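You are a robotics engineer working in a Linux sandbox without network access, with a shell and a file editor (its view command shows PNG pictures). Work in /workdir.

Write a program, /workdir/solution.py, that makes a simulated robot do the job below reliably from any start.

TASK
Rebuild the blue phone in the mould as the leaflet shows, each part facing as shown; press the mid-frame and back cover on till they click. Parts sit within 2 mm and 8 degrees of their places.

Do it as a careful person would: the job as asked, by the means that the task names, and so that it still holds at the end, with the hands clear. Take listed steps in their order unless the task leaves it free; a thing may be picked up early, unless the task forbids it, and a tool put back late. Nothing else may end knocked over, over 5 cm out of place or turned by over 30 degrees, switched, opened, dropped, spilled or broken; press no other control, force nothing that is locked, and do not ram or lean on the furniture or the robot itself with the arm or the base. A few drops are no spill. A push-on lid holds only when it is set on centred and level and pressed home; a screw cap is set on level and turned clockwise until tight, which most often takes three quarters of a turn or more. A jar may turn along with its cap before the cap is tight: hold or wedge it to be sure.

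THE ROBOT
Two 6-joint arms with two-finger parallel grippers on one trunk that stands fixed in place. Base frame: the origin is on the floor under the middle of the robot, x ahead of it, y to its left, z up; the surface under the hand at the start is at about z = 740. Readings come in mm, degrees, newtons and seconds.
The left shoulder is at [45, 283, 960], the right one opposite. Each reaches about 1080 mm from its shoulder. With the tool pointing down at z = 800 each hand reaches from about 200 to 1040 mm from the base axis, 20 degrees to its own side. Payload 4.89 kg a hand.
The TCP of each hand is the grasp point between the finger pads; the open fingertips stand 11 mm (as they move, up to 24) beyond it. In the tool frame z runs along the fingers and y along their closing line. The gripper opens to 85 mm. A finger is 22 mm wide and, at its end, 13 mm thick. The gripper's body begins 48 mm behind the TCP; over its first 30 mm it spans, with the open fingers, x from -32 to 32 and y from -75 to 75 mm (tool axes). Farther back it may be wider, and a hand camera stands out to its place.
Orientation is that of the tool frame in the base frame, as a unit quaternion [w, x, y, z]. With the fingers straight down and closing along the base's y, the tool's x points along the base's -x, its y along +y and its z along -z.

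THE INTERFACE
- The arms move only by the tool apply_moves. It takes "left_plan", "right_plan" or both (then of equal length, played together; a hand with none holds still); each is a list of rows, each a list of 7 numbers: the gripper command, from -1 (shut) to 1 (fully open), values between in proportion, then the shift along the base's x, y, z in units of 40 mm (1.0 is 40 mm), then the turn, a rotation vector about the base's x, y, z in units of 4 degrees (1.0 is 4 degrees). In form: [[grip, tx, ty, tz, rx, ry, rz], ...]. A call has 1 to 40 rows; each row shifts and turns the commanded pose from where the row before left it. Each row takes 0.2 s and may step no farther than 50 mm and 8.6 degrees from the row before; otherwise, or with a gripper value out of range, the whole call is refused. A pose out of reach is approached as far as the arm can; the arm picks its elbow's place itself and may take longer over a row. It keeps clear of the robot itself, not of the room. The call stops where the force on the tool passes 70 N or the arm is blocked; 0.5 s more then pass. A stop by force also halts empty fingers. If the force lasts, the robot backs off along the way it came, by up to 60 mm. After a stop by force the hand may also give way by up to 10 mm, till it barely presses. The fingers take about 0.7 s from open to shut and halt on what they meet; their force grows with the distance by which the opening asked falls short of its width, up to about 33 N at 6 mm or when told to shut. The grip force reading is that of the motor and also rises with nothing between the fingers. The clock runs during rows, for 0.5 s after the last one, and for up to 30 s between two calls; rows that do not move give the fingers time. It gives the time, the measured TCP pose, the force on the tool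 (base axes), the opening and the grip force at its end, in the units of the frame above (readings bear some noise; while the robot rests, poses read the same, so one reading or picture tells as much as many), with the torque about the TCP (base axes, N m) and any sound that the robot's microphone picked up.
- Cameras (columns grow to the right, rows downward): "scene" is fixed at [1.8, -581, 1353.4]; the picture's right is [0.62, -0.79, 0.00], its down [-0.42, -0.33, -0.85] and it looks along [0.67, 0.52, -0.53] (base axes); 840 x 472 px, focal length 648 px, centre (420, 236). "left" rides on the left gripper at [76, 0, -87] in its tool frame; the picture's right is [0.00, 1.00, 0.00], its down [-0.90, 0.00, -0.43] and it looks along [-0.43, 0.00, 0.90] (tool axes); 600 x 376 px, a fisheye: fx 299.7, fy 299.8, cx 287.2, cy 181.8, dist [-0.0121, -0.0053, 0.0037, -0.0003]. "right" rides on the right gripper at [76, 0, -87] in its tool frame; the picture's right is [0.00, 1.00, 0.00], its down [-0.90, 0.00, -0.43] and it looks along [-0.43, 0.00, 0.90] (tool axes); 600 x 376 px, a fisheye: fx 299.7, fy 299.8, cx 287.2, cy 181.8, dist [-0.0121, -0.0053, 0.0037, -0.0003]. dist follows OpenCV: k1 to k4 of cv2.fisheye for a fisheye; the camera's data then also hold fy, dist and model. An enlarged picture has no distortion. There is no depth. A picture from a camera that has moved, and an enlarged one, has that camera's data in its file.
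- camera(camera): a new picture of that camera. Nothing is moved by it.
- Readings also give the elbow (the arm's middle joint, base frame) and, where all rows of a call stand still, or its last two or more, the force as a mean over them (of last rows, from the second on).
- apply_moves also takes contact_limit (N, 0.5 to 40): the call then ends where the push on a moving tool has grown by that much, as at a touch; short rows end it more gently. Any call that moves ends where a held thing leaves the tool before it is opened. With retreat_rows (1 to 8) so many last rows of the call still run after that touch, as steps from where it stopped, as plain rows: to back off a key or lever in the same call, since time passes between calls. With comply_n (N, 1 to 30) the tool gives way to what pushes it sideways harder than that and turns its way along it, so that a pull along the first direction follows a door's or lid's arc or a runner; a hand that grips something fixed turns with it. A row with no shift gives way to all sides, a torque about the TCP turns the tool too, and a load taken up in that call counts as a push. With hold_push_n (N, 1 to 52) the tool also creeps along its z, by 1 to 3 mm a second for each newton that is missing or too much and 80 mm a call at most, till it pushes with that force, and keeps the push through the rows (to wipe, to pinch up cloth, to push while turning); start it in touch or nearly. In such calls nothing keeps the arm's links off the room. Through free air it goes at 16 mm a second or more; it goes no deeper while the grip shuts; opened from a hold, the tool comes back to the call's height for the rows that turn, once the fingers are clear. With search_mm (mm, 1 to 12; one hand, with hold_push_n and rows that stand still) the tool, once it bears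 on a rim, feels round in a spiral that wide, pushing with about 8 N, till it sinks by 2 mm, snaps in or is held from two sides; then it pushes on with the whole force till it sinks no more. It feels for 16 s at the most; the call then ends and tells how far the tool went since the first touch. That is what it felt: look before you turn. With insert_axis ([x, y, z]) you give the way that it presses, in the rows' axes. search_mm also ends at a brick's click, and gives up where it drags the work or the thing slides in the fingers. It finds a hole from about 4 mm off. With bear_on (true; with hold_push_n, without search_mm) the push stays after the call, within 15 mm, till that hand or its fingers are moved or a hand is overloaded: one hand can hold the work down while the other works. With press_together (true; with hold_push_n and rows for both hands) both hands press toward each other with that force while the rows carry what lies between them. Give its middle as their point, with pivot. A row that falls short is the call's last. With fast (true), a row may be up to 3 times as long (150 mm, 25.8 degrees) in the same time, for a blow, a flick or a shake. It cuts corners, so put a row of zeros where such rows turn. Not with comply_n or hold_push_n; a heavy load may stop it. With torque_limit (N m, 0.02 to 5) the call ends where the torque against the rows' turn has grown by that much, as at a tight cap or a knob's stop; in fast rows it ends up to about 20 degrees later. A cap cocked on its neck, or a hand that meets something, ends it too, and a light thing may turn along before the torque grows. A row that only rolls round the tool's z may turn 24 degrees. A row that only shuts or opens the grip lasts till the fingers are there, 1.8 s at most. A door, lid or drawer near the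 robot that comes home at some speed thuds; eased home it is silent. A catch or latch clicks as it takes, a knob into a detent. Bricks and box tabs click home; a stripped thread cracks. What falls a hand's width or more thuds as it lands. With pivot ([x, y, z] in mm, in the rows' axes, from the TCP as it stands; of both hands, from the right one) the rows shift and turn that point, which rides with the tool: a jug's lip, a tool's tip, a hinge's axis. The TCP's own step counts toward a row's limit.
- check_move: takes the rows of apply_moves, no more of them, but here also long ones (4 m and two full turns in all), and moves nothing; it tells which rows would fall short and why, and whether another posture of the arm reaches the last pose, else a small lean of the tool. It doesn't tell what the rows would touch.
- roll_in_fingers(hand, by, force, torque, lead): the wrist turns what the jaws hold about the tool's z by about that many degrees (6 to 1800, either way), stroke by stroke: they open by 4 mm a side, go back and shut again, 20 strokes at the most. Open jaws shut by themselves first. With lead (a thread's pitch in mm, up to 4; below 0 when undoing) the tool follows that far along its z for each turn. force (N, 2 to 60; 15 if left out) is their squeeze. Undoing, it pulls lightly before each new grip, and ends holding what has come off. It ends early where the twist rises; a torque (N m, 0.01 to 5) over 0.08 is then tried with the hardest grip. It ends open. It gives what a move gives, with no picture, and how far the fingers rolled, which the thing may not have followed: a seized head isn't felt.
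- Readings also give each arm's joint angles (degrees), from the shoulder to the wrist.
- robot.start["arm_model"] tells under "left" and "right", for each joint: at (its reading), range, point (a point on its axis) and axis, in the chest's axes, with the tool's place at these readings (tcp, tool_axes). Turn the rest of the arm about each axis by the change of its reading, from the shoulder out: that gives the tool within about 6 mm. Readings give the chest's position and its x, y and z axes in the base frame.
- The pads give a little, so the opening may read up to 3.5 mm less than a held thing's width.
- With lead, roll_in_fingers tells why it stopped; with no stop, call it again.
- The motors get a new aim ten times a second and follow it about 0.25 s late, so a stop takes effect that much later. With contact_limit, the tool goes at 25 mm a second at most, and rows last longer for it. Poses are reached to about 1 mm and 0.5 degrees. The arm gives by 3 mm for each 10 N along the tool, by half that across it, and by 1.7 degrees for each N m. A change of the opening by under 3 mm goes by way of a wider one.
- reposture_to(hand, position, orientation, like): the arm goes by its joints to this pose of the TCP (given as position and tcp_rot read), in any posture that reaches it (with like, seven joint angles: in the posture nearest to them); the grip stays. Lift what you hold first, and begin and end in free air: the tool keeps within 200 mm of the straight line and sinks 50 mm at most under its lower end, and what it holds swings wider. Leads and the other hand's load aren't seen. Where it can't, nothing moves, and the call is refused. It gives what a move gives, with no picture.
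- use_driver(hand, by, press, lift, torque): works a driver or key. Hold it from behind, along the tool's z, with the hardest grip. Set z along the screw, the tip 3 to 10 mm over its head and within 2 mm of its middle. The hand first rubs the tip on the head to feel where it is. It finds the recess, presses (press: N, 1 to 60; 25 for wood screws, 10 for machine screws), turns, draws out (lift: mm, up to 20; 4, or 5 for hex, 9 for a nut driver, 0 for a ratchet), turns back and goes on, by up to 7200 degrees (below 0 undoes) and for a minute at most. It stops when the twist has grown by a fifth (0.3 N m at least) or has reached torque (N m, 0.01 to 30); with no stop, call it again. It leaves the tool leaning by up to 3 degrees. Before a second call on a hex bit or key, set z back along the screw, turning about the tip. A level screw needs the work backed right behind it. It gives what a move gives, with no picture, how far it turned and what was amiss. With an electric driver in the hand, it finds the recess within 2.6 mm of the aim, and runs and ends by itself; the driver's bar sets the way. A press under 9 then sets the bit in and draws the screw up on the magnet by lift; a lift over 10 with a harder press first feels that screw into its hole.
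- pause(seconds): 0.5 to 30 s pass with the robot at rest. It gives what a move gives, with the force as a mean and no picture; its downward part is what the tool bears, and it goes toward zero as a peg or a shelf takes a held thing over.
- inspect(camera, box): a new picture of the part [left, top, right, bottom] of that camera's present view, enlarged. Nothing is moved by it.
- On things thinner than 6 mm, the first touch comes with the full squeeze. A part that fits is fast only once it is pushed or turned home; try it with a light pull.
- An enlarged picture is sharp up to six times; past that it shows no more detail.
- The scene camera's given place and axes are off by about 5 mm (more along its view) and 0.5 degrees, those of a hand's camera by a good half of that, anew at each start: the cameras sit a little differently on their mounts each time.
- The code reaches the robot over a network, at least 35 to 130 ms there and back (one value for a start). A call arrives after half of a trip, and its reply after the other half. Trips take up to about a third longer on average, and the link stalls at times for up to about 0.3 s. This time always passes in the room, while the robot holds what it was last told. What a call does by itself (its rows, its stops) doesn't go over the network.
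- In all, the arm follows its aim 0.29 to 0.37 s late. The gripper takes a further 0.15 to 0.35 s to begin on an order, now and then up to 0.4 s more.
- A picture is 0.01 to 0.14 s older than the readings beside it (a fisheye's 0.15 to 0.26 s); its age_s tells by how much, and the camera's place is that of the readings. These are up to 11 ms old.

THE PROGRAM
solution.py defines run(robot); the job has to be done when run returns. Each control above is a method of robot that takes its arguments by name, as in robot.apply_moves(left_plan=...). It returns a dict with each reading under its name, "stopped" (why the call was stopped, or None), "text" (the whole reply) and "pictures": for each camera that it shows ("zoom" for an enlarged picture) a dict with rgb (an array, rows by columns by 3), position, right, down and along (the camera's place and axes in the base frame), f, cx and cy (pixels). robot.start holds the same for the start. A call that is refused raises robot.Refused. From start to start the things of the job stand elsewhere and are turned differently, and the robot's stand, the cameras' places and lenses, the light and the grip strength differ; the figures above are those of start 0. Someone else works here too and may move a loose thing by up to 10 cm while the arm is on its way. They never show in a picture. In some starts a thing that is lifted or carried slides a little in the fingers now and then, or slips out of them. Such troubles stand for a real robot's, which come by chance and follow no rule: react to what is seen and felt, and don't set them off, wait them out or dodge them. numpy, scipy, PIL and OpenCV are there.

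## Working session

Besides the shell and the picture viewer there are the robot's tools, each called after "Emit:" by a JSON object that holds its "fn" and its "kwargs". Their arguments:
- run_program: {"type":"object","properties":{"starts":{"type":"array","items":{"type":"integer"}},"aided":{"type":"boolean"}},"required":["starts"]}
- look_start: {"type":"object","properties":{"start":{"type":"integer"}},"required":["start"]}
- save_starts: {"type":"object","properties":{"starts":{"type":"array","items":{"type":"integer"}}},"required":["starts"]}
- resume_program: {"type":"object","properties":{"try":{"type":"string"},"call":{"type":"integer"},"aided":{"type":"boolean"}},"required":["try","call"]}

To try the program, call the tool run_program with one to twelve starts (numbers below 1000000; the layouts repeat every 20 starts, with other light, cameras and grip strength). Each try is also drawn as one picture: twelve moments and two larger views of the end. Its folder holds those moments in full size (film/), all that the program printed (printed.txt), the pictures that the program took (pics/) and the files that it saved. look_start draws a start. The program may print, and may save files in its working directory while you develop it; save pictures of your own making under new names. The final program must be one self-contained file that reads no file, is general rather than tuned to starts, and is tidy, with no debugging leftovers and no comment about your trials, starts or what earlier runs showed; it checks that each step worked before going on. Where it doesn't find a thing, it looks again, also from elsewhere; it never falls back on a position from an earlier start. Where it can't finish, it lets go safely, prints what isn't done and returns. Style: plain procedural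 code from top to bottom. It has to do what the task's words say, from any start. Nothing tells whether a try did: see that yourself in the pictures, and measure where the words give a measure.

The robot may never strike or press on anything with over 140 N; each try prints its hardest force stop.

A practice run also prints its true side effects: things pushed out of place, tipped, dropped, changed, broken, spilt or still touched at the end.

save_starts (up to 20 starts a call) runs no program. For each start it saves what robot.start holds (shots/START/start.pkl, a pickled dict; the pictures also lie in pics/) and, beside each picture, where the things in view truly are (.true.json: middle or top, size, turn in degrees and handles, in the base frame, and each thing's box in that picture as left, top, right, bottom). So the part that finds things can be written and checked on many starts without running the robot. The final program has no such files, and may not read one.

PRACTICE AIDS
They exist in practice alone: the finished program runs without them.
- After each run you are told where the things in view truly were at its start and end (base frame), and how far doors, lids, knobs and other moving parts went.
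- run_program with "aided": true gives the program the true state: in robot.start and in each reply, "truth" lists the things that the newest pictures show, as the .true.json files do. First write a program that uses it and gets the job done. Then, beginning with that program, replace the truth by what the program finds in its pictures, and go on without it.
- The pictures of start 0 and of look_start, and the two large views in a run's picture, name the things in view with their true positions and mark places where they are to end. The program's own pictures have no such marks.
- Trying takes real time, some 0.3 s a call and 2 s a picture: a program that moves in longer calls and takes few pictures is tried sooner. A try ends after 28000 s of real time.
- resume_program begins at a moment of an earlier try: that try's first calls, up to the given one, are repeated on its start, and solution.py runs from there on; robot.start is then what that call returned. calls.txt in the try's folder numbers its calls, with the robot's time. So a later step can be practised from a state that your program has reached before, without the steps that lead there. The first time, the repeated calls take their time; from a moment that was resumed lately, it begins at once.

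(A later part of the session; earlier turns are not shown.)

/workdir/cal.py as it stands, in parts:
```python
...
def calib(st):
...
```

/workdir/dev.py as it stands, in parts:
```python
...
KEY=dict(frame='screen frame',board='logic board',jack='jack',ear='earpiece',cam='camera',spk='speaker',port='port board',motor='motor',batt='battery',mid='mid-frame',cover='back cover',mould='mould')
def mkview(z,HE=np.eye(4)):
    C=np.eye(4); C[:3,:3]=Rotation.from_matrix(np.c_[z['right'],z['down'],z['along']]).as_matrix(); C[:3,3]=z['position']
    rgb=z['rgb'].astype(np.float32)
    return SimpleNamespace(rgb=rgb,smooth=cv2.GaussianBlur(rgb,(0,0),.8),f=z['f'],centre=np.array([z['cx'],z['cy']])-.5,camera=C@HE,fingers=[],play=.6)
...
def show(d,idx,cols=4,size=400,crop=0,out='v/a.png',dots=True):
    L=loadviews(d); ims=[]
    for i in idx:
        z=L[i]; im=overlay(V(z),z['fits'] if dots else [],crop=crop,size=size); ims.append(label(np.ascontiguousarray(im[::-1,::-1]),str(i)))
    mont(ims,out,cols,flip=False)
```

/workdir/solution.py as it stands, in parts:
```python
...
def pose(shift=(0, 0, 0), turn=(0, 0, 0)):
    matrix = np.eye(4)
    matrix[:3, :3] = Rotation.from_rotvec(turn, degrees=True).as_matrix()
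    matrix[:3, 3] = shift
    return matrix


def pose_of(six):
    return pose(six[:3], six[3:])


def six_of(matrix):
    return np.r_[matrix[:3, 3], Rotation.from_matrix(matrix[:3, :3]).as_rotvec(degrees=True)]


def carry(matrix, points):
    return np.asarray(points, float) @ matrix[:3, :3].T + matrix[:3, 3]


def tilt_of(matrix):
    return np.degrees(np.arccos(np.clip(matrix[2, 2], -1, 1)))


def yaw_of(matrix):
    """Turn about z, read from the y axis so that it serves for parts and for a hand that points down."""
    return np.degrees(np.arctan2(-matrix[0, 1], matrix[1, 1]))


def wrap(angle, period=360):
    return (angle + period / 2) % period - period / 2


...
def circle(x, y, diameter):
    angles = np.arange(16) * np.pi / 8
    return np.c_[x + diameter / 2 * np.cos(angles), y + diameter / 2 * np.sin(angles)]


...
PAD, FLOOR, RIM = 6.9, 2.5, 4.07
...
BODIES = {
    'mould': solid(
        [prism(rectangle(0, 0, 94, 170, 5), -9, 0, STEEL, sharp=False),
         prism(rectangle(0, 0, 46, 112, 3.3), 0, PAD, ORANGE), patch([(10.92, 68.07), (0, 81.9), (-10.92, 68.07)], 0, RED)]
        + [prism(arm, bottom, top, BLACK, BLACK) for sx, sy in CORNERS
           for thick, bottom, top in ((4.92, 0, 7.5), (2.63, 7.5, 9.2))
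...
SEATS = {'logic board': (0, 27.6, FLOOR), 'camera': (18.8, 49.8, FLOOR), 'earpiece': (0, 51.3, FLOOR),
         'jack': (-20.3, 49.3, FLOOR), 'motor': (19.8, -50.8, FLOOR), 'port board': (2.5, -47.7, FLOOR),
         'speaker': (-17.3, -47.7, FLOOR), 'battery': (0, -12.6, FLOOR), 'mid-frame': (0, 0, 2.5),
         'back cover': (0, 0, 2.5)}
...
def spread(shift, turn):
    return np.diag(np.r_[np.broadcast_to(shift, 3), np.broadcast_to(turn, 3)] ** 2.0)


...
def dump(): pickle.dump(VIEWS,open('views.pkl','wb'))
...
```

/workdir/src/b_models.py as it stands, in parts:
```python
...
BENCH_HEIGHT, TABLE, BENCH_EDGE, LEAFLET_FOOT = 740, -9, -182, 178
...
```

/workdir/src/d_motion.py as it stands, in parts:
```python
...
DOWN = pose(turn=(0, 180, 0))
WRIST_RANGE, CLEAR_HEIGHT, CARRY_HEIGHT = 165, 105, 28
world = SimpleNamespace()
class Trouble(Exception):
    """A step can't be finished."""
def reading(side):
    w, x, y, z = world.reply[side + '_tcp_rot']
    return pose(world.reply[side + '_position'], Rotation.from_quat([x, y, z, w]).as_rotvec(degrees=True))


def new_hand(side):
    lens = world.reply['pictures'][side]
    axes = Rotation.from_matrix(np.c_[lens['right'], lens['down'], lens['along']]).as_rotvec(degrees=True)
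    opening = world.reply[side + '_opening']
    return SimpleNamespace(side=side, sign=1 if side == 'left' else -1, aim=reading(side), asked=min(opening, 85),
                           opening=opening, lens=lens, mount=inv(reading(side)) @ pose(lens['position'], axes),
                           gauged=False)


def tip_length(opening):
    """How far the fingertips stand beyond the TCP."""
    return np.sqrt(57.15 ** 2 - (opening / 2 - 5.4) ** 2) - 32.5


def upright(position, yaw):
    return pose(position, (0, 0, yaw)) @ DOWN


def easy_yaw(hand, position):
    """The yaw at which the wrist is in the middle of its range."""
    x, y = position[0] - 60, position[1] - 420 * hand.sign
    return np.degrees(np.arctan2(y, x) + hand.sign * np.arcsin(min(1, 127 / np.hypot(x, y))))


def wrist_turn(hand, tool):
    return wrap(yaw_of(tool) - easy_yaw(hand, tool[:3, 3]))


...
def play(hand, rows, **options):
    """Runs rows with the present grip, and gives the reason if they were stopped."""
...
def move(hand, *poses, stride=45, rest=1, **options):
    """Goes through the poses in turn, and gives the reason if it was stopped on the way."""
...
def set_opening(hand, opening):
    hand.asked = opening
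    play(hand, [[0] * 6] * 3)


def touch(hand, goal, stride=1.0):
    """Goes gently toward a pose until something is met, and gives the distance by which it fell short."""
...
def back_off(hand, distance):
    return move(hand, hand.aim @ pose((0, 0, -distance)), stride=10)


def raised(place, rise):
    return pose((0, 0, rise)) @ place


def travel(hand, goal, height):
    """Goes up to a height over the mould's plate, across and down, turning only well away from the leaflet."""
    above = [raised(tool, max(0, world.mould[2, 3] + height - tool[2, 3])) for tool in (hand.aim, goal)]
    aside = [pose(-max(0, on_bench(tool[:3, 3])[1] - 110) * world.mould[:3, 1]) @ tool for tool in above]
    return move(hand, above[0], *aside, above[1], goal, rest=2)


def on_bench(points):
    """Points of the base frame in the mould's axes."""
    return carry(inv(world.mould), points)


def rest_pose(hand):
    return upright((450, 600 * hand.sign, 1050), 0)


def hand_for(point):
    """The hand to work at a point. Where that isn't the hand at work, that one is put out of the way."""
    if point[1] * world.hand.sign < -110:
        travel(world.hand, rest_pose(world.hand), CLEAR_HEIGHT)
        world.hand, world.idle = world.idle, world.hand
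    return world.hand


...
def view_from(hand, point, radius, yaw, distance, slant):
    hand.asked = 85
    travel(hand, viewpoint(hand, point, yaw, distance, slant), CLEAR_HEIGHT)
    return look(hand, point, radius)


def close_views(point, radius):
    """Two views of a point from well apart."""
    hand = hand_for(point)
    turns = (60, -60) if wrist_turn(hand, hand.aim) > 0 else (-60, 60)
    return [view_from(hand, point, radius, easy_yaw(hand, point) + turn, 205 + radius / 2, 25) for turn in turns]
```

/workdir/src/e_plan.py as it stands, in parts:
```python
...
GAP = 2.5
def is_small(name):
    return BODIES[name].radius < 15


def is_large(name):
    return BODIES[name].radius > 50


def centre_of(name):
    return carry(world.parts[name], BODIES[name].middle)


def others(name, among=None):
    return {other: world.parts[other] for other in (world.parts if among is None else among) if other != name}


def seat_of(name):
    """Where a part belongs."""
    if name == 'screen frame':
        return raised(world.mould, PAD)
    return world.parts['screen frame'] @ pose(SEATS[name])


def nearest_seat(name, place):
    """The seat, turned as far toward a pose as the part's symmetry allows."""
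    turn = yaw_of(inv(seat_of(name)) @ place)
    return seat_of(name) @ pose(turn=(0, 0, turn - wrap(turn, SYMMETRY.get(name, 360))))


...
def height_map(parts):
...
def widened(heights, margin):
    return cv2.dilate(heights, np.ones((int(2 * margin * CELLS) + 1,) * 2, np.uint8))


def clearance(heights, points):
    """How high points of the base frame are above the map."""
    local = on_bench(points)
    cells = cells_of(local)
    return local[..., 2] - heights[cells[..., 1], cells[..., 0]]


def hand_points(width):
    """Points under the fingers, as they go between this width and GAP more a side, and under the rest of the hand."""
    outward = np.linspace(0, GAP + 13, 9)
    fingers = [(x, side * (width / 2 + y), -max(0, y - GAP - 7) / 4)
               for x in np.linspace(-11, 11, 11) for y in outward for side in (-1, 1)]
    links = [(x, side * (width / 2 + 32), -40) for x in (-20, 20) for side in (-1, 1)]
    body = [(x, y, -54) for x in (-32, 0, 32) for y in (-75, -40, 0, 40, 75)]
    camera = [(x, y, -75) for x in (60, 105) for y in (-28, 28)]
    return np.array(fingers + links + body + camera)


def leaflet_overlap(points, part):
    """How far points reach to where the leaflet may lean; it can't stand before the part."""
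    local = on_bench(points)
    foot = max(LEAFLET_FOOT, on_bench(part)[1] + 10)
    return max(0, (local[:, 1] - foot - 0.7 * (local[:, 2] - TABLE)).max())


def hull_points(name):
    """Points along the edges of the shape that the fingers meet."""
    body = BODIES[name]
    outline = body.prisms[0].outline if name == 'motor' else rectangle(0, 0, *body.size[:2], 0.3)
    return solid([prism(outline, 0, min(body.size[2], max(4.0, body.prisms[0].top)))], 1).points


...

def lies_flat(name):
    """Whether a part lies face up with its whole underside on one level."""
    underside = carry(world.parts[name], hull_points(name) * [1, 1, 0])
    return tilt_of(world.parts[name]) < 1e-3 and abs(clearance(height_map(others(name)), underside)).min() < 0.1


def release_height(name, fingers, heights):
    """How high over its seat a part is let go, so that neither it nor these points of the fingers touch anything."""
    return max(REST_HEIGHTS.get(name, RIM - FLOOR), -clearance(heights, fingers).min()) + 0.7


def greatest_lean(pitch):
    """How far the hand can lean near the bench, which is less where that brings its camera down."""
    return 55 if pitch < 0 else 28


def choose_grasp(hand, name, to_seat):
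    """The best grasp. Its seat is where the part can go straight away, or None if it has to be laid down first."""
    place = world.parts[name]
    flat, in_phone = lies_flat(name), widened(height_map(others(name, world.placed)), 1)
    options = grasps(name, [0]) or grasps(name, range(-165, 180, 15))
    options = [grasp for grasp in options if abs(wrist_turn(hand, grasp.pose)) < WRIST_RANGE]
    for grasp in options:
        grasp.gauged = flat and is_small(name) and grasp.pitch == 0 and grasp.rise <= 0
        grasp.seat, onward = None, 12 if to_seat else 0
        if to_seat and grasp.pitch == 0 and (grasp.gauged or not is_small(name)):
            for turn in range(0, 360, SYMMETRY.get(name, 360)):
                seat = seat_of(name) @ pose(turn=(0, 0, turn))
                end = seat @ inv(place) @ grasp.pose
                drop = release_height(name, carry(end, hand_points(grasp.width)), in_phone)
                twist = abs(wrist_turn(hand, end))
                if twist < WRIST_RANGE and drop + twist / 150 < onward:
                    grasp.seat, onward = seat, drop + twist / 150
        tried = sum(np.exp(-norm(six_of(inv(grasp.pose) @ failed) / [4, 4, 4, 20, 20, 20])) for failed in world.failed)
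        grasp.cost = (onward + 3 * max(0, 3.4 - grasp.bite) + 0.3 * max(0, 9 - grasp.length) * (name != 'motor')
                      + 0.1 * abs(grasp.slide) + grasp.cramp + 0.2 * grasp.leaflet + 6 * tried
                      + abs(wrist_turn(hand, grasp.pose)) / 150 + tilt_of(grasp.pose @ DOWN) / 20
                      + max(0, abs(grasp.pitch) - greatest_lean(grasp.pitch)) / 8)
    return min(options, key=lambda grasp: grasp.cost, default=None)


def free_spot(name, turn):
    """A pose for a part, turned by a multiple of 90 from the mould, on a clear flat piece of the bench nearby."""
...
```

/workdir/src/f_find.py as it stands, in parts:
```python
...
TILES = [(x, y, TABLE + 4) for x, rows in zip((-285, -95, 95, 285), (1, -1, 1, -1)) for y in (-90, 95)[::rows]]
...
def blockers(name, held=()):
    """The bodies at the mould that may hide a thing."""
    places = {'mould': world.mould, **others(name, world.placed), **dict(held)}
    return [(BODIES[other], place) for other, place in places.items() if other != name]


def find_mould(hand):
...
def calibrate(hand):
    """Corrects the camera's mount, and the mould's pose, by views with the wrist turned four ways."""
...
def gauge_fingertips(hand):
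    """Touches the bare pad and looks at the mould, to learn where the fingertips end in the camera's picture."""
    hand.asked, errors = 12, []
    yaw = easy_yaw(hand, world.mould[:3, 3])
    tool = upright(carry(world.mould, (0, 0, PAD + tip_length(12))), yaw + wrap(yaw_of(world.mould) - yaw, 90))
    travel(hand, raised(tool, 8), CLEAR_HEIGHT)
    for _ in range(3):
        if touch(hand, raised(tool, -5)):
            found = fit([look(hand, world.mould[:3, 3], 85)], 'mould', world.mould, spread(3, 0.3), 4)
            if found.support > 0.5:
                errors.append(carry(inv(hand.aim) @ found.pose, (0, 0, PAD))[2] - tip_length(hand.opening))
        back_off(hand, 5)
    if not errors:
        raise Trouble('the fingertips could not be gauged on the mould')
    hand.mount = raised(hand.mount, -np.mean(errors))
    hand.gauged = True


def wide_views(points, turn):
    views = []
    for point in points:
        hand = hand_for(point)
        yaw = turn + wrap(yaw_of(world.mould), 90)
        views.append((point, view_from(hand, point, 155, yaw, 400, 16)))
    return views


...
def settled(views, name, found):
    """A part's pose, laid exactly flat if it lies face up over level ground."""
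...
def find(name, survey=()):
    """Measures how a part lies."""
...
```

```bash
cd /workdir && df -h . | tail -1; du -sh runs; ls runs/012_start0/pics | head -8; python - <<'E'
def sub(f,a,b):
    s=open(f).read(); assert s.count(a)==1,(f,a,s.count(a)); open(f,'w').write(s.replace(a,b))
f='src/d_motion.py'
sub(f,",\n                           gauged=False)",")")
sub(f,"105, 28\n","105, 52\n")
sub(f,'''def hand_for(point):
    """The hand to work at a point. Where that isn't the hand at work, that one is put out of the way."""
    if point[1] * world.hand.sign < -110:
        travel(world.hand, rest_pose(world.hand), CLEAR_HEIGHT)
        world.hand, world.idle = world.idle, world.hand
    return world.hand
''','''def change_hands():
    travel(world.hand, rest_pose(world.hand), CLEAR_HEIGHT)
    world.hand, world.idle = world.idle, world.hand


def hand_for(point):
    if point[1] * world.hand.sign < -110:
        change_hands()
    return world.hand


def square_yaw(hand, point):
    """The easiest yaw that is square to the mould."""
    return easy_yaw(hand, point) + wrap(yaw_of(world.mould) - easy_yaw(hand, point), 90)
''')
f='src/f_find.py'
sub(f,"    hand.gauged = True\n","")
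sub(f,"""    yaw = easy_yaw(hand, world.mould[:3, 3])
    tool = upright(carry(world.mould, (0, 0, PAD + tip_length(12))), yaw + wrap(yaw_of(world.mould) - yaw, 90))
""","""    tool = upright(carry(world.mould, (0, 0, PAD + tip_length(12))), square_yaw(hand, world.mould[:3, 3]))
""")
sub(f,"""        yaw = turn + wrap(yaw_of(world.mould), 90)
        views.append((point, view_from(hand, point, 155, yaw, 400, 16)))""","""        views.append((point, view_from(hand, point, 155, wrap(yaw_of(world.mould), 90) + turn, 400, 16)))""")
f='src/e_plan.py'
sub(f,"55 if pitch < 0 else 28","55 if pitch > 0 else 28")
sub(f,"    return np.array(fingers + links + body + camera)","    wrist = [(x, y, z) for x, y in circle(0, 0, 110)[::2] for z in (-160, -300)]\n    return np.array(fingers + links + body + camera + wrist)")
s=open(f).read(); a=s.index('def lies_flat'); b=s.index('def release_height'); open(f,'w').write(s[:a]+s[b:])
sub(f,"    flat, in_phone = lies_flat(name), widened(height_map(others(name, world.placed)), 1)\n","    in_phone = widened(height_map(others(name, world.placed)), 1)\n")
sub(f,"grasp.gauged = flat and is_small(name) and grasp.pitch == 0 and grasp.rise <= 0","grasp.flush = tilt_of(place) < 0.01 and grasp.pitch == 0 and grasp.rise == 0 and grasp.grounded")
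sub(f,"(grasp.gauged or not","(grasp.flush or not")
sub(f,"                    cramp=","                    grounded=clearance(heights, swept[step]).min() < 0.2,\n                    cramp=")
sub(f,'''    """The best grasp. Its seat is where the part can go straight away, or None if it has to be laid down first."""''',
'''    """The best grasp. Its seat is where the part can go straight away, or None if it has to be laid down first.

    One camera can't tell how deep a small part sits in the fingers, so it goes to its seat only from a grasp in which
    its underside is flush with the fingertips, both having stood on the same ground.
    """''')
E
cat > src/g_handle.py <<'E'
# ---------------------------------------------------------------- handling
# A hold is the pose of a part in the tool's axes, and whether that is known well enough to seat the part.

SQUEEZE = 3


def holding(hand):
    return hand.opening > hand.asked + 1.4


def let_go(hand):
    set_opening(hand, hand.opening + 2 * GAP)
    back_off(hand, 30)


def deviation(name, place, target):
    """How far a part's corners are from those of a target pose: at most sideways, and their heights over it."""
    corners = hull_points(name)
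    errors = carry(inv(target) @ place, corners) - corners
    return norm(errors[:, :2], axis=1).max(), errors[:, 2]


def watch(hand, name, hold, view, leeway):
    """Measures the held part anew. A small one that has slid by more than leeway is no longer known."""
    doubt = spread((1.5, 1.5, 0.02), (0.3, 0.3, 1 if name == 'motor' else 3)) if is_small(name) else spread(3, 6)
    found = fit([view], name, hand.aim @ hold.pose, doubt, 2.5 if is_small(name) else 5)
    place = inv(hand.aim) @ found.pose
    slid = is_small(name) and deviation(name, place, hold.pose)[0] > leeway
    hold.known &= holding(hand) and found.support > 0.45 and not slid
    if hold.known:
        hold.pose = place


def approach(hand, name, grasp):
    """Brings the open fingers round a part, after a last look at it. Tells whether they got there."""
    body, tool = BODIES[name], grasp.pose @ pose((0, 0, -tip_length(grasp.width)))
    hand.asked = grasp.width + 2 * GAP
    if travel(hand, tool @ pose((0, 0, -35)), CLEAR_HEIGHT) or touch(hand, tool @ pose((0, 0, -12)), 4):
        return False
    doubt = spread((1.5, 1.5, 0.3), (0.5, 0.5, 2)) if is_small(name) else spread(1.5, 1.5)
    found = fit([look(hand, centre_of(name), body.radius + 10)], name, world.parts[name], doubt, 2.5, blockers(name))
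    shift = (found.pose @ inv(world.parts[name]) @ grasp.pose)[:3, 3] - grasp.pose[:3, 3]
    if found.support < 0.4 or norm(shift) > 4 or norm(six_of(inv(tool) @ hand.aim)[3:]) > 3:
        return False
    tool, world.parts[name] = pose(0.7 * shift) @ tool, pose(0.7 * shift) @ world.parts[name]
    move(hand, tool @ pose((0, 0, -8)))
    beyond = 2.5 * grasp.grounded
    short = touch(hand, tool @ pose((0, 0, beyond)))
    grasp.flush &= short > 0
    return short - beyond < min(2.2, grasp.bite)


def pick(hand, name, grasp):
    """Takes hold of a part and lifts it. Gives the hold, or None if the fingers didn't get it."""
    if approach(hand, name, grasp):
        set_opening(hand, grasp.width - SQUEEZE)
    if not holding(hand) or hand.opening > grasp.width + 3:
        if hand.asked < grasp.width:
            set_opening(hand, grasp.width + 2 * GAP)
        back_off(hand, 30)
        return None
    hold = SimpleNamespace(pose=inv(hand.aim) @ world.parts[name], known=grasp.flush or not is_small(name))
    if grasp.flush:
        hold.pose[2, 3] = tip_length(hand.opening)
    watch(hand, name, hold, look(hand, centre_of(name), BODIES[name].radius + 8), 4)
    move(hand, raised(hand.aim, 25), stride=12)
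    if hold.known:
        watch(hand, name, hold, look(hand, (hand.aim @ hold.pose)[:3, 3], BODIES[name].radius + 8), 0.6)
    return hold


def lay_down(hand, name, hold):
    """Lays a held part on a free spot, as nearly face up and as nearly turned to its seat as the hand can."""
    pitch = np.degrees(np.arctan2(hold.pose[0, 2], -hold.pose[2, 2]))
    lean = pose(turn=(0, np.clip(pitch, -greatest_lean(-1), greatest_lean(1)), 0))
    options = []
    for turn in (0, 90, 180, 270):
        spot = free_spot(name, turn)
        tool = upright((0, 0, 0), yaw_of(spot @ inv(hold.pose))) @ lean
        corners = carry(tool @ hold.pose, hull_points(name))
        tool[:3, 3] = spot[:3, 3] - (*corners[:, :2].mean(0), corners[:, 2].min())
        reach = leaflet_overlap(carry(tool, hand_points(hand.opening)), spot[:3, 3])
        twist = abs(wrist_turn(hand, tool))
        options.append((abs(wrap(turn)) / 2 + twist / 3 + 1000 * (twist > WRIST_RANGE - 10) + 20 * reach, tool))
    tool = min(options, key=lambda option: option[0])[1]
    travel(hand, raised(tool, 12), CARRY_HEIGHT)
    if holding(hand):
        touch(hand, raised(tool, -4), 1.5)


def bring_to_seat(hand, name, hold, seat):
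    """Steers a held part by sight to just over its seat, and tells whether it is there."""
    base = 'mould' if is_large(name) else 'screen frame'
    home = world.mould if is_large(name) else world.parts[base]
    in_phone = widened(height_map(others(name, world.placed)), 1)
    if travel(hand, raised(seat @ inv(hold.pose), 12), CARRY_HEIGHT):
        return False
    spare = 0
    for attempt in range(14):
        view = look(hand, seat[:3, 3], max(45, BODIES[name].radius + 12))
        watch(hand, name, hold, view, 0.6)
        tips = seat @ inv(hold.pose) @ pose((0, 0, tip_length(hand.opening)))
        height = release_height(name, carry(tips, hand_points(hand.opening)), in_phone) + spare
        found = fit([view], base, home, spread(1.2, 0.15), 3, blockers(base, {name: hand.aim @ hold.pose}))
        if not hold.known or height > 8 or found.support < 0.3:
            break
        target = raised(found.pose @ inv(home) @ seat, height)
        sideways, heights = deviation(name, hand.aim @ hold.pose, target)
        if sideways < 0.4 + 0.025 * attempt and abs(heights.mean()) < 0.9:
            return True
        error = six_of(inv(hand.aim) @ target @ inv(hold.pose))
        goal = hand.aim @ pose_of(error * (1 if norm(error[:3]) > 2 else 0.5))
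        spare += 0.6 * bool(move(hand, raised(goal, 3), goal, stride=3, rest=2, contact_limit=3))
    move(hand, raised(hand.aim, 20), stride=10)
    return False


def move_part(name, to_seat):
    """Picks a part up and puts it down again: in its seat if that is asked and can be done, else on a free spot.

    Tells whether it was let go over its seat. Otherwise the part is looked for anew.
    """
    hand = hand_for(centre_of(name))
    grasp = choose_grasp(hand, name, to_seat)
    if grasp is None:
        raise Trouble(f'there is no room to grasp the {name}')
    hold, seated = pick(hand, name, grasp), False
    if hold is None:
        world.failed.append(grasp.pose)
    else:
        seated = hold.known and grasp.seat is not None and bring_to_seat(hand, name, hold, grasp.seat)
        if not seated and holding(hand):
            lay_down(hand, name, hold)
        place = hand.aim @ hold.pose
        world.parts[name] = grasp.seat if seated else raised(place, -clearance(height_map(others(name)), place[:3, 3]))
        let_go(hand)
    if not seated:
        find(name)
    return seated


def press(name):
    """Presses a part on with the shut fingertips, harder and harder until it clicks."""
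    hand, top = world.hand, carry(world.parts[name], (0, 0, BODIES[name].size[2]))
    tool = raised(upright(top, square_yaw(hand, top)), tip_length(0))
    hand.asked, world.clicked = 0, False
    travel(hand, raised(tool, 10), CLEAR_HEIGHT)
    touch(hand, raised(tool, -4))
    for force in (10, 16, 24, 32):
        if not world.clicked:
            play(hand, [[0] * 6] * 6, hold_push_n=force)
    hand.aim = reading(hand.side)
    back_off(hand, 25)
    return world.clicked


E
cat > src/h_job.py <<'E'
# ---------------------------------------------------------------- the job

ORDER = ['screen frame', *SEATS]
PRESSED = ['mid-frame', 'back cover']


def align(views, name, place):
    """Corrects the views' cameras by a thing whose pose is known."""
    for view in views:
        found = fit([view], name, place, spread(1.5, 0.2), 3, blockers(name))
        if found.support > 0.35:
            view.camera, view.play = place @ inv(found.pose) @ view.camera, 0.1


def misplaced(names, headroom=0):
    """Looks at parts in the phone, and gives those that aren't in their seats."""
    seats = np.array([seat_of(name)[:3, 3] for name in names])
    radius = max(BODIES[name].radius for name in names)
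    views = close_views(seats[0] + (0, 0, 3), max(radius + 10, 35))
    wrong = []
    align(views, *(('mould', world.mould) if is_large(names[0]) else ('screen frame', world.parts['screen frame'])))
    for name in names:
        found = fit(views, name, world.parts[name], spread(1.5, 4), 2.5, blockers(name))
        seat = nearest_seat(name, found.pose)
        sideways, heights = deviation(name, found.pose, seat)
        if found.support < 0.4 or sideways > 1.6 or heights.max() > 1.2 + headroom:
            wrong.append(name)
        elif name == 'screen frame':
            world.parts[name] = pose((*found.pose[:2, 3], seat[2, 3]), (0, 0, yaw_of(found.pose)))
            align(views, name, world.parts[name])
    return wrong


def check_phone(names, headroom=0):
    """Takes the parts that two looks show out of their seats off the list of placed ones."""
    for name in misplaced(names, headroom):
        if misplaced([name], headroom):
            world.placed.remove(name)
            find(name)


def in_the_way(name):
    x, y, z = on_bench(carry(world.parts[name], hull_points(name))).T
    return ((abs(x) < 48) & (abs(y) < 80) & (z > 1)).any()


def prepare():
    """Finds the mould and the parts, calibrates both hands and clears the mould."""
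    move(world.idle, rest_pose(world.idle))
    world.mould = find_mould(world.hand)
    calibrate(world.hand)
    change_hands()
    calibrate(world.hand)
    survey = wide_views(carry(world.mould, TILES[::world.hand.sign]), 0)
    for name in sorted(ORDER, key=lambda name: -BODIES[name].radius):
        find(name, survey)
    for name in ORDER:
        for _ in range(ATTEMPTS):
            if in_the_way(name):
                move_part(name, False)
        if in_the_way(name):
            raise Trouble(f'the {name} could not be taken off the mould')
    gauge_fingertips(world.hand)
    change_hands()
    gauge_fingertips(world.hand)


def assemble():
    attempts = dict.fromkeys(ORDER, 0)
    while len(world.placed) < len(ORDER):
        name = next(name for name in ORDER if name not in world.placed)
        attempts[name] += 1
        if attempts[name] > ATTEMPTS:
            raise Trouble(f'the {name} could not be seated')
        if not move_part(name, True):
            continue
        world.placed.append(name)
        if name not in PRESSED:
            check_phone(world.placed[:])
            continue
        check_phone([name], 5)
        if name in world.placed and (not press(name) or misplaced([name]) and misplaced([name])):
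            world.placed.remove(name)
            raise Trouble(f'the {name} did not click home')


def clear_hands():
    """Sets down what the working hand may still hold, and takes the hand away."""
    hand = world.hand
    if holding(hand):
        touch(hand, raised(hand.aim, -80), 2)
        let_go(hand)
    hand.asked = min(85, max(hand.asked, hand.opening))
    move(hand, raised(hand.aim, max(0, BENCH_HEIGHT + 200 - hand.aim[2, 3])), rest_pose(hand))


ATTEMPTS = 10


def run(robot):
    world.robot, world.reply = robot, robot.start
    world.parts, world.placed, world.failed, world.clicked = {}, [], [], False
    world.hand, world.idle = new_hand('left'), new_hand('right')
    try:
        prepare()
        assemble()
        print('The phone is rebuilt.')
    except (Trouble, robot.Refused) as trouble:
        print(f'Stopped: {trouble}. Not done:', ', '.join(name for name in ORDER if name not in world.placed))
    clear_hands()
E
cat > tail_dev.py <<'E'


import pickle,time,sys
np.set_printoptions(suppress=True,precision=2,linewidth=200)
VIEWS=[]; TRUTH={}; STATES=[]
NAMES={'screen frame':'pocketed screen frame','logic board':'blue logic board','jack':'headphone jack module','earpiece':'silver earpiece module','camera':'square rear camera','speaker':'black and white loudspeaker','port board':'green port board','motor':'round vibration motor','battery':'yellow-banded battery','mid-frame':'small mid-frame','back cover':'blue back cover'}
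LOG=open('log.txt','w'); T0=time.process_time()
def log(*a): print(f'[{world.robot.n}]',*a,file=LOG,flush=True)
def note(r):
    t=r.get('truth') or []
    if isinstance(t,dict): t=t.get('things',[])
    for x in t: TRUTH[x['name']]=x
class Spy:
    def __init__(s,r): s.r=r; s.start=r.start; s.Refused=r.Refused; s.n=0; note(r.start)
    def __getattr__(s,k):
        def f(**a):
            r=getattr(s.r,k)(**a); note(r); s.n+=1
            if r.get('heard'): log('HEARD',r['heard'])
            if r.get('stopped'): log('   stop',sys._getframe(3).f_code.co_name,sys._getframe(4).f_code.co_name,str(r['stopped'])[:110],r.get(world.hand.side+'_wrist_force'))
            return r
        return f
def tr(name):
    t=TRUTH.get(NAMES.get(name)); return t and (t['centre'],t['yaw'],t['tilt'])
_look=look
def look(hand,point,radius):
    v=_look(hand,point,radius); v.n=len(VIEWS)
    VIEWS.append(dict(png=cv2.imencode('.jpg',v.rgb.astype(np.uint8),[1,96])[1],f=v.f,centre=v.centre,camera=v.camera,aim=hand.aim,mount=hand.mount,opening=hand.opening,side=hand.side,call=world.robot.n,fits=[],truth=dict(TRUTH),by=sys._getframe(1).f_code.co_name,point=point,parts=dict(world.parts),placed=list(world.placed),mould=getattr(world,'mould',None)))
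    return v
_fit=fit
def fit(views,name,guess,*a):
    r=_fit(views,name,guess,*a); by=sys._getframe(1).f_code.co_name
    if by in ('watch','approach','bring_to_seat','misplaced','align','gauge_fingertips'):
        for v in views: VIEWS[v.n]['fits'].append((name,VIEWS[v.n]['camera']@inv(v.camera)@r.pose))
        if by!='align' or r.support<.6: log('   ',by,'v',views[0].n,name,f's{r.support:.2f} c{r.colour:.2f}',six_of(inv(guess)@r.pose),tr(name) if by in ('misplaced','approach') else '')
    return r
_rec=recognise
def recognise(views,name,*a):
    r=_rec(views,name,*a)
    if r:
        for v in views: VIEWS[v.n]['fits'].append((name,r.pose))
        log('  recognise v',views[0].n,name,f's{r.support:.2f} c{r.colour:.2f}',carry(r.pose,BODIES[name].middle),f'yaw {yaw_of(r.pose):.1f} tilt {tilt_of(r.pose):.1f}',tr(name))
    else: log('  recognise v',views[0].n,name,None,tr(name))
    return r
_dev=deviation
def deviation(name,place,target):
    r=_dev(name,place,target); by=sys._getframe(1).f_code.co_name
    if by!='watch': log('      dev',by,name,f'side {r[0]:.2f} h {r[1].min():.2f}..{r[1].max():.2f}',six_of(inv(target)@place))
    return r
def traced(fn,show):
    f=globals()[fn]
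    def g(*a):
        r=f(*a); log(fn,*show(r,*a)); return r
    globals()[fn]=g
traced('find',lambda r,n,*a:(n,centre_of(n),f'yaw {yaw_of(world.parts[n]):.1f} tilt {tilt_of(world.parts[n]):.1f}',tr(n),f'cpu {time.process_time()-T0:.0f}'))
traced('sightings',lambda r,n,v,l:(n,l,np.array(r).round().tolist()))
traced('calibrate',lambda r,h:(h.side,six_of(h.mount),six_of(world.mould)))
traced('gauge_fingertips',lambda r,h:(h.side,six_of(h.mount)))
traced('choose_grasp',lambda r,h,n,t:(h.side,n,r and ({k:round(float(v),1) for k,v in vars(r).items() if k not in('pose','seat')},'direct' if r.seat is not None else 'INDIRECT',f'wrist {wrist_turn(h,r.pose):.0f} lean {tilt_of(r.pose@DOWN):.0f}')))
traced('touch',lambda r,*a:(f'short {r:.1f}',))
traced('approach',lambda r,*a:(r,))
traced('pick',lambda r,h,n,g:(n,r and (r.known,six_of(DOWN@pose((0,0,-tip_length(h.opening)))@r.pose)),h.asked,h.opening,world.reply[h.side+'_finger_force']))
traced('release_height',lambda r,*a:()) if 0 else None
traced('lay_down',lambda r,h,n,*a:(n,on_bench(h.aim[:3,3]),holding(h)))
traced('bring_to_seat',lambda r,h,n,hold,s:(n,r,hold.known,holding(h),'height',((h.aim@hold.pose)[2,3]-s[2,3]).round(1)))
traced('misplaced',lambda r,*a:(r,))
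traced('press',lambda r,*a:(r,))
_mp=move_part
def move_part(name,to_seat):
    STATES.append((world.robot.n,name,pickle.dumps({k:v for k,v in vars(world).items() if k not in('robot','reply')}))); log('==== move_part',name,to_seat,'clock',world.reply['clock'])
    return _mp(name,to_seat)
_run=run
def run(robot):
    try: _run(Spy(robot))
    finally:
        pickle.dump(VIEWS,open('views.pkl','wb')); pickle.dump(STATES,open('states.pkl','wb')); print('calls',world.robot.n,'views',len(VIEWS),'cpu',round(time.process_time()-T0))
E
cat > build.sh <<'E'
#!/bin/sh
cat src/[a-z]_*.py "$@" > solution.py && python -m pyflakes solution.py 2>/dev/null | grep -v redefinition; python -c "import ast;ast.parse(open('solution.py').read())"; wc -l solution.py
E
chmod +x build.sh; ./build.sh tail_dev.py
cat > t5.py <<'E'
from dev import *
import json
from cal import calib
for st in (1,2,3,8,13,19):
    L,TR,HE,M=calib(st); world.mould=M; world.parts={}; world.placed=[]; world.failed=[]
    for k in NAMES:
        Vs=[mkview(z,HE[z['hand']]) for z in L if z['tag']==k]; t=TR[NAMES[k]]
        r=recognise(Vs,KEY[k],np.array(t['centre'],float),18,60 if t['tilt']<70 else 180,blockers(KEY[k])); world.parts[KEY[k]]=settled(Vs,KEY[k],r)
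    pickle.dump((M,world.parts),open(f'v/parts{st}.pkl','wb'))
    P0=dict(world.parts)
    for n in ORDER:
        h=SimpleNamespace(sign=1 if centre_of(n)[1]>0 else -1); t0=time.time(); g=choose_grasp(h,n,True)
        print(st,n,f'tilt {tilt_of(world.parts[n]):.0f}','WAY' if in_the_way(n) else '',g and ({k:round(float(v),1) for k,v in vars(g).items() if k not in('pose','seat')},'direct' if g.seat is not None else 'INDIRECT',f'wrist {wrist_turn(h,g.pose):.0f} lean {tilt_of(g.pose@DOWN):.0f}'),f'{time.time()-t0:.1f}s')
        world.parts[n]=seat_of(n); world.placed.append(n)
E
python t5.py 2>&1 | tr -d "'" | sed 's/grounded/gr/;s/leaflet/lf/'
```

```text
/dev/vda        252G  2.2G   80G   3% /
677M	runs
258_zoom.json
258_zoom.png
260_left.json
260_left.png
261_right.json
261_right.png
263_zoom.json
263_zoom.png
1323 solution.py
1 screen frame tilt 0  ({width: 56.0, pitch: 0.0, slide: 0.0, rise: 0.0, bite: 4.0, length: 18.9, gr: 0.0, cramp: 0.0, lf: 0.0, flush: 0.0, cost: 1.6}, direct, wrist 20 lean 0) 0.2s
1 logic board tilt 0  ({width: 26.4, pitch: 0.0, slide: 0.0, rise: 0.0, bite: 3.9, length: 18.0, gr: 1.0, cramp: 0.0, lf: 0.0, flush: 1.0, cost: 3.5}, direct, wrist -51 lean 0) 0.1s
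1 camera tilt 0  ({width: 11.8, pitch: 0.0, slide: 0.0, rise: 0.0, bite: 4.0, length: 10.2, gr: 1.0, cramp: 0.0, lf: 0.0, flush: 1.0, cost: 4.9}, direct, wrist 34 lean 0) 0.1s
1 earpiece tilt 0  ({width: 14.7, pitch: 0.0, slide: -3.2, rise: 3.0, bite: 1.0, length: 7.0, gr: 1.0, cramp: 0.0, lf: 0.0, flush: 0.0, cost: 20.4}, INDIRECT, wrist -45 lean 0) 0.1s
1 jack tilt 15  ({width: 9.0, pitch: 0.0, slide: 8.4, rise: 1.5, bite: 2.7, length: 6.6, gr: 1.0, cramp: 0.2, lf: 0.0, flush: 0.0, cost: 17.1}, INDIRECT, wrist -59 lean 15) 0.1s
1 motor tilt 0 WAY ({width: 9.5, pitch: 0.0, slide: 1.7, rise: 0.0, bite: 3.5, length: 3.6, gr: 1.0, cramp: 0.0, lf: 0.0, flush: 1.0, cost: 2.9}, direct, wrist -67 lean 0) 0.7s
1 port board tilt 0  ({width: 16.2, pitch: 0.0, slide: 1.6, rise: 0.0, bite: 3.7, length: 17.0, gr: 1.0, cramp: 1.6, lf: 0.0, flush: 1.0, cost: 4.7}, direct, wrist -57 lean 0) 0.2s
1 speaker tilt 0  ({width: 14.6, pitch: 0.0, slide: 3.3, rise: 0.0, bite: 4.4, length: 13.2, gr: 1.0, cramp: 0.0, lf: 0.0, flush: 1.0, cost: 5.1}, direct, wrist -2 lean 0) 0.2s
1 battery tilt 13 WAY ({width: 43.7, pitch: 0.0, slide: 9.5, rise: 0.5, bite: 3.7, length: 18.9, gr: 0.0, cramp: 0.0, lf: 0.0, flush: 0.0, cost: 4.8}, direct, wrist -124 lean 13) 0.2s
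1 mid-frame tilt 2  ({width: 56.0, pitch: 0.0, slide: 0.0, rise: 1.2, bite: 4.7, length: 18.9, gr: 0.0, cramp: 0.0, lf: 0.0, flush: 0.0, cost: 5.0}, direct, wrist -154 lean 2) 0.2s
1 back cover tilt 7  ({width: 58.4, pitch: 0.0, slide: 0.0, rise: 2.2, bite: 6.2, length: 19.0, gr: 0.0, cramp: 0.0, lf: 0.0, flush: 0.0, cost: 5.5}, direct, wrist 90 lean 7) 0.2s
2 screen frame tilt 9  ({width: 56.0, pitch: 0.0, slide: 9.0, rise: 0.0, bite: 4.0, length: 18.9, gr: 0.0, cramp: 0.0, lf: 0.0, flush: 0.0, cost: 3.2}, direct, wrist 58 lean 9) 0.2s
2 logic board tilt 26 WAY ({width: 49.6, pitch: 0.0, slide: 0.0, rise: 1.5, bite: 2.4, length: 18.9, gr: 1.0, cramp: 0.3, lf: 0.0, flush: 0.0, cost: 7.6}, direct, wrist 95 lean 26) 0.1s
2 camera tilt 0  ({width: 11.8, pitch: 0.0, slide: -1.6, rise: 0.0, bite: 4.0, length: 10.2, gr: 1.0, cramp: 0.0, lf: 13.8, flush: 1.0, cost: 5.7}, direct, wrist 42 lean 0) 0.2s
2 earpiece tilt 0  ({width: 8.6, pitch: 0.0, slide: 3.2, rise: 0.0, bite: 4.0, length: 13.1, gr: 1.0, cramp: 0.0, lf: 0.0, flush: 1.0, cost: 5.6}, direct, wrist -39 lean 0) 0.2s
2 jack tilt 0  ({width: 9.0, pitch: 0.0, slide: 0.0, rise: 0.0, bite: 4.2, length: 11.4, gr: 1.0, cramp: 0.0, lf: 0.0, flush: 1.0, cost: 5.9}, direct, wrist -15 lean 0) 0.1s
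2 motor tilt 0  ({width: 9.5, pitch: 0.0, slide: 0.0, rise: 0.0, bite: 3.5, length: 3.6, gr: 1.0, cramp: 0.0, lf: 0.0, flush: 1.0, cost: 2.4}, direct, wrist 18 lean 0) 1.0s
2 port board tilt 0  ({width: 16.2, pitch: 0.0, slide: 0.0, rise: 0.0, bite: 3.7, length: 19.0, gr: 1.0, cramp: 0.0, lf: 0.0, flush: 1.0, cost: 2.7}, direct, wrist 7 lean 0) 0.2s
2 speaker tilt 0  ({width: 15.9, pitch: 0.0, slide: -3.2, rise: 0.0, bite: 4.4, length: 13.0, gr: 1.0, cramp: 0.0, lf: 0.0, flush: 1.0, cost: 3.3}, direct, wrist -52 lean 0) 0.2s
2 battery tilt 1  ({width: 43.7, pitch: 0.0, slide: 0.0, rise: 0.5, bite: 3.7, length: 19.9, gr: 0.0, cramp: 0.0, lf: 0.0, flush: 0.0, cost: 3.3}, direct, wrist -122 lean 1) 0.2s
2 mid-frame tilt 3  ({width: 56.0, pitch: 0.0, slide: 3.0, rise: 1.2, bite: 4.7, length: 18.9, gr: 0.0, cramp: 0.0, lf: 0.0, flush: 0.0, cost: 4.4}, direct, wrist -7 lean 3) 0.2s
2 back cover tilt 8  ({width: 58.4, pitch: 0.0, slide: 0.0, rise: 2.2, bite: 6.2, length: 19.0, gr: 0.0, cramp: 0.0, lf: 15.4, flush: 0.0, cost: 8.5}, direct, wrist -87 lean 8) 0.2s
3 screen frame tilt 6  ({width: 56.0, pitch: 0.0, slide: 0.0, rise: 0.0, bite: 4.0, length: 18.9, gr: 0.0, cramp: 0.0, lf: 0.0, flush: 0.0, cost: 2.8}, direct, wrist 149 lean 6) 0.2s
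3 logic board tilt 0  ({width: 26.4, pitch: 0.0, slide: 0.0, rise: 0.0, bite: 3.9, length: 19.0, gr: 1.0, cramp: 0.0, lf: 0.0, flush: 1.0, cost: 3.0}, direct, wrist 47 lean 0) 0.2s
3 camera tilt 0  ({width: 11.8, pitch: 0.0, slide: -1.6, rise: 0.0, bite: 4.0, length: 10.2, gr: 1.0, cramp: 0.0, lf: 26.0, flush: 1.0, cost: 8.2}, direct, wrist -60 lean 0) 0.2s
3 earpiece tilt 0  ({width: 8.6, pitch: 0.0, slide: 0.0, rise: 0.0, bite: 4.0, length: 13.1, gr: 1.0, cramp: 0.0, lf: 0.0, flush: 1.0, cost: 5.6}, direct, wrist 90 lean 0) 0.2s
3 jack tilt 0  ({width: 9.0, pitch: 0.0, slide: 0.0, rise: 0.0, bite: 4.2, length: 11.4, gr: 1.0, cramp: 0.0, lf: 0.0, flush: 1.0, cost: 5.5}, direct, wrist 85 lean 0) 0.2s
3 motor tilt 0  ({width: 9.5, pitch: 0.0, slide: 0.0, rise: 0.0, bite: 3.5, length: 4.5, gr: 1.0, cramp: 0.0, lf: 0.0, flush: 1.0, cost: 2.3}, direct, wrist -1 lean 0) 1.2s
3 port board tilt 0  ({width: 20.6, pitch: 0.0, slide: 0.0, rise: 0.0, bite: 3.7, length: 14.6, gr: 1.0, cramp: 0.0, lf: 0.4, flush: 1.0, cost: 5.3}, direct, wrist 1 lean 0) 0.2s
3 speaker tilt 0  ({width: 15.9, pitch: 0.0, slide: 6.4, rise: 0.0, bite: 4.4, length: 10.0, gr: 1.0, cramp: 0.0, lf: 9.1, flush: 1.0, cost: 5.1}, direct, wrist -4 lean 0) 0.2s
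3 battery tilt 1  ({width: 43.7, pitch: 0.0, slide: 0.0, rise: 0.5, bite: 3.7, length: 19.9, gr: 0.0, cramp: 0.0, lf: 0.0, flush: 0.0, cost: 2.7}, direct, wrist -36 lean 1) 0.2s
3 mid-frame tilt 0  ({width: 56.0, pitch: 0.0, slide: 63.0, rise: 1.2, bite: 4.7, length: 5.0, gr: 0.0, cramp: 0.0, lf: 0.0, flush: 0.0, cost: 11.9}, direct, wrist 70 lean 0) 0.2s
3 back cover tilt 11 WAY ({width: 58.4, pitch: 0.0, slide: 0.0, rise: 2.7, bite: 5.7, length: 19.0, gr: 1.0, cramp: 0.0, lf: 0.0, flush: 0.0, cost: 5.4}, direct, wrist 129 lean 11) 0.2s
8 screen frame tilt 5 WAY ({width: 56.0, pitch: 0.0, slide: 15.0, rise: 0.0, bite: 4.0, length: 18.9, gr: 0.0, cramp: 0.0, lf: 0.0, flush: 0.0, cost: 4.1}, direct, wrist 12 lean 5) 0.2s
8 logic board tilt 2  ({width: 49.6, pitch: 0.0, slide: -3.4, rise: 0.0, bite: 3.9, length: 18.9, gr: 1.0, cramp: 1.9, lf: 0.0, flush: 0.0, cost: 5.5}, direct, wrist 109 lean 2) 0.1s
8 camera tilt 0  ({width: 11.8, pitch: 0.0, slide: -1.6, rise: 0.0, bite: 4.0, length: 10.2, gr: 1.0, cramp: 0.0, lf: 0.0, flush: 1.0, cost: 2.9}, direct, wrist 45 lean 0) 0.1s
8 earpiece tilt 0  ({width: 8.6, pitch: 0.0, slide: 8.0, rise: 0.0, bite: 4.0, length: 8.0, gr: 1.0, cramp: 0.0, lf: 0.0, flush: 1.0, cost: 6.1}, direct, wrist -0 lean 0) 0.1s
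8 jack tilt 0  ({width: 12.9, pitch: 0.0, slide: 4.9, rise: 0.0, bite: 4.2, length: 7.5, gr: 1.0, cramp: 0.0, lf: 0.5, flush: 1.0, cost: 6.7}, direct, wrist -31 lean 0) 0.2s
8 motor tilt 0  ({width: 9.5, pitch: 0.0, slide: 1.7, rise: 0.0, bite: 3.5, length: 4.5, gr: 1.0, cramp: 0.0, lf: 0.0, flush: 1.0, cost: 2.8}, direct, wrist -47 lean 0) 0.7s
8 port board tilt 25  ({width: 16.2, pitch: 0.0, slide: 0.0, rise: -0.5, bite: 3.7, length: 19.0, gr: 1.0, cramp: 0.0, lf: 0.0, flush: 0.0, cost: 13.4}, INDIRECT, wrist 22 lean 25) 0.1s
8 speaker tilt 0  ({width: 15.9, pitch: 0.0, slide: 1.6, rise: 0.0, bite: 4.4, length: 13.0, gr: 1.0, cramp: 0.0, lf: 22.1, flush: 1.0, cost: 7.4}, direct, wrist 26 lean 0) 0.2s
8 battery tilt 3  ({width: 43.7, pitch: 0.0, slide: 6.3, rise: 0.5, bite: 3.7, length: 18.9, gr: 0.0, cramp: 0.0, lf: 0.0, flush: 0.0, cost: 3.8}, direct, wrist -78 lean 3) 0.1s
8 mid-frame tilt 2  ({width: 56.0, pitch: 0.0, slide: 0.0, rise: 1.2, bite: 4.7, length: 18.9, gr: 0.0, cramp: 0.0, lf: 0.0, flush: 0.0, cost: 4.5}, direct, wrist 76 lean 2) 0.2s
8 back cover tilt 0  ({width: 58.4, pitch: 0.0, slide: 0.0, rise: 2.2, bite: 6.2, length: 18.0, gr: 0.0, cramp: 0.0, lf: 0.0, flush: 0.0, cost: 5.4}, direct, wrist -2 lean 0) 0.1s
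13 screen frame tilt 4  ({width: 56.0, pitch: 0.0, slide: 0.0, rise: 0.0, bite: 4.0, length: 18.9, gr: 0.0, cramp: 0.0, lf: 0.0, flush: 0.0, cost: 2.1}, direct, wrist 62 lean 4) 0.2s
13 logic board tilt 15  ({width: 49.6, pitch: 0.0, slide: 13.5, rise: 0.5, bite: 3.4, length: 8.9, gr: 1.0, cramp: 0.0, lf: 0.0, flush: 0.0, cost: 4.6}, direct, wrist -6 lean 15) 0.1s
13 camera tilt 0 WAY None 0.4s
13 earpiece tilt 0  ({width: 8.6, pitch: 0.0, slide: -11.1, rise: 3.0, bite: 1.0, length: 5.0, gr: 1.0, cramp: 0.0, lf: 0.0, flush: 0.0, cost: 22.0}, INDIRECT, wrist 80 lean 0) 0.1s
13 jack tilt 0  ({width: 12.9, pitch: 0.0, slide: -9.9, rise: 0.0, bite: 4.2, length: 3.7, gr: 0.0, cramp: 0.0, lf: 0.0, flush: 0.0, cost: 14.6}, INDIRECT, wrist -2 lean 0) 0.1s
13 motor tilt 88  ({width: 9.5, pitch: 60.0, slide: -3.1, rise: 4.0, bite: 3.8, length: 5.3, gr: 1.0, cramp: 0.0, lf: 0.0, flush: 0.0, cost: 15.0}, INDIRECT, wrist 92 lean 28) 0.7s
13 port board tilt 0  ({width: 16.2, pitch: 0.0, slide: 0.0, rise: 0.0, bite: 3.7, length: 19.0, gr: 1.0, cramp: 0.0, lf: 0.0, flush: 1.0, cost: 3.7}, direct, wrist -90 lean 0) 0.1s
13 speaker tilt 0  ({width: 14.6, pitch: 0.0, slide: 0.0, rise: 0.0, bite: 4.4, length: 14.2, gr: 1.0, cramp: 0.0, lf: 0.0, flush: 1.0, cost: 4.7}, direct, wrist -8 lean 0) 0.1s
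13 battery tilt 12  ({width: 43.7, pitch: 0.0, slide: 3.2, rise: 0.5, bite: 3.7, length: 18.9, gr: 0.0, cramp: 0.0, lf: 0.0, flush: 0.0, cost: 3.6}, direct, wrist -20 lean 12) 0.2s
13 mid-frame tilt 5  ({width: 56.0, pitch: 0.0, slide: 0.0, rise: 1.2, bite: 4.7, length: 18.9, gr: 0.0, cramp: 0.0, lf: 0.0, flush: 0.0, cost: 4.7}, direct, wrist -76 lean 5) 0.2s
13 back cover tilt 10  ({width: 58.4, pitch: 0.0, slide: 0.0, rise: 2.2, bite: 6.2, length: 18.0, gr: 0.0, cramp: 0.0, lf: 0.0, flush: 0.0, cost: 5.1}, direct, wrist 7 lean 10) 0.2s
19 screen frame tilt 0  ({width: 56.0, pitch: 0.0, slide: 63.0, rise: 0.0, bite: 4.0, length: 5.0, gr: 1.0, cramp: 0.0, lf: 0.0, flush: 1.0, cost: 11.6}, direct, wrist -125 lean 0) 0.1s
19 logic board tilt 0  ({width: 49.6, pitch: 0.0, slide: 0.0, rise: 0.0, bite: 3.9, length: 18.9, gr: 1.0, cramp: 0.0, lf: 0.0, flush: 1.0, cost: 3.4}, direct, wrist -136 lean 0) 0.1s
19 camera tilt 0  ({width: 11.8, pitch: 0.0, slide: 1.6, rise: 0.0, bite: 4.0, length: 10.2, gr: 1.0, cramp: 0.0, lf: 0.0, flush: 1.0, cost: 3.6}, direct, wrist -25 lean 0) 0.1s
19 earpiece tilt 0 WAY ({width: 14.7, pitch: 0.0, slide: 11.3, rise: 0.0, bite: 4.0, length: 2.0, gr: 1.0, cramp: 2.0, lf: 0.0, flush: 1.0, cost: 11.5}, direct, wrist -27 lean 0) 0.1s
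19 jack tilt 58  ({width: 9.0, pitch: 60.0, slide: 0.0, rise: 7.5, bite: 5.1, length: 9.3, gr: 1.0, cramp: 0.0, lf: 0.0, flush: 0.0, cost: 12.9}, INDIRECT, wrist 24 lean 2) 0.2s
19 motor tilt 0  ({width: 9.5, pitch: 0.0, slide: 1.7, rise: 0.0, bite: 3.5, length: 3.6, gr: 1.0, cramp: 0.0, lf: 0.0, flush: 1.0, cost: 2.5}, direct, wrist -3 lean 0) 1.9s
19 port board tilt 0  ({width: 16.2, pitch: 0.0, slide: 0.0, rise: 0.0, bite: 3.7, length: 19.0, gr: 1.0, cramp: 0.0, lf: 0.0, flush: 1.0, cost: 3.3}, direct, wrist 35 lean 0) 0.2s
19 speaker tilt 0  ({width: 15.9, pitch: 0.0, slide: 0.0, rise: 0.0, bite: 4.4, length: 13.0, gr: 1.0, cramp: 0.0, lf: 0.0, flush: 1.0, cost: 2.9}, direct, wrist -34 lean 0) 0.1s
19 battery tilt 17  ({width: 49.5, pitch: 0.0, slide: 3.2, rise: 0.5, bite: 3.7, length: 19.0, gr: 0.0, cramp: 0.0, lf: 0.0, flush: 0.0, cost: 6.2}, direct, wrist 12 lean 17) 0.1s
19 mid-frame tilt 5  ({width: 56.0, pitch: 0.0, slide: 0.0, rise: 1.7, bite: 4.2, length: 18.9, gr: 1.0, cramp: 0.0, lf: 0.0, flush: 0.0, cost: 4.7}, direct, wrist 89 lean 5) 0.2s
19 back cover tilt 0  ({width: 58.4, pitch: 0.0, slide: 21.3, rise: 2.2, bite: 6.2, length: 19.0, gr: 0.0, cramp: 0.0, lf: 0.0, flush: 0.0, cost: 7.1}, direct, wrist -65 lean 0) 0.2s
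```

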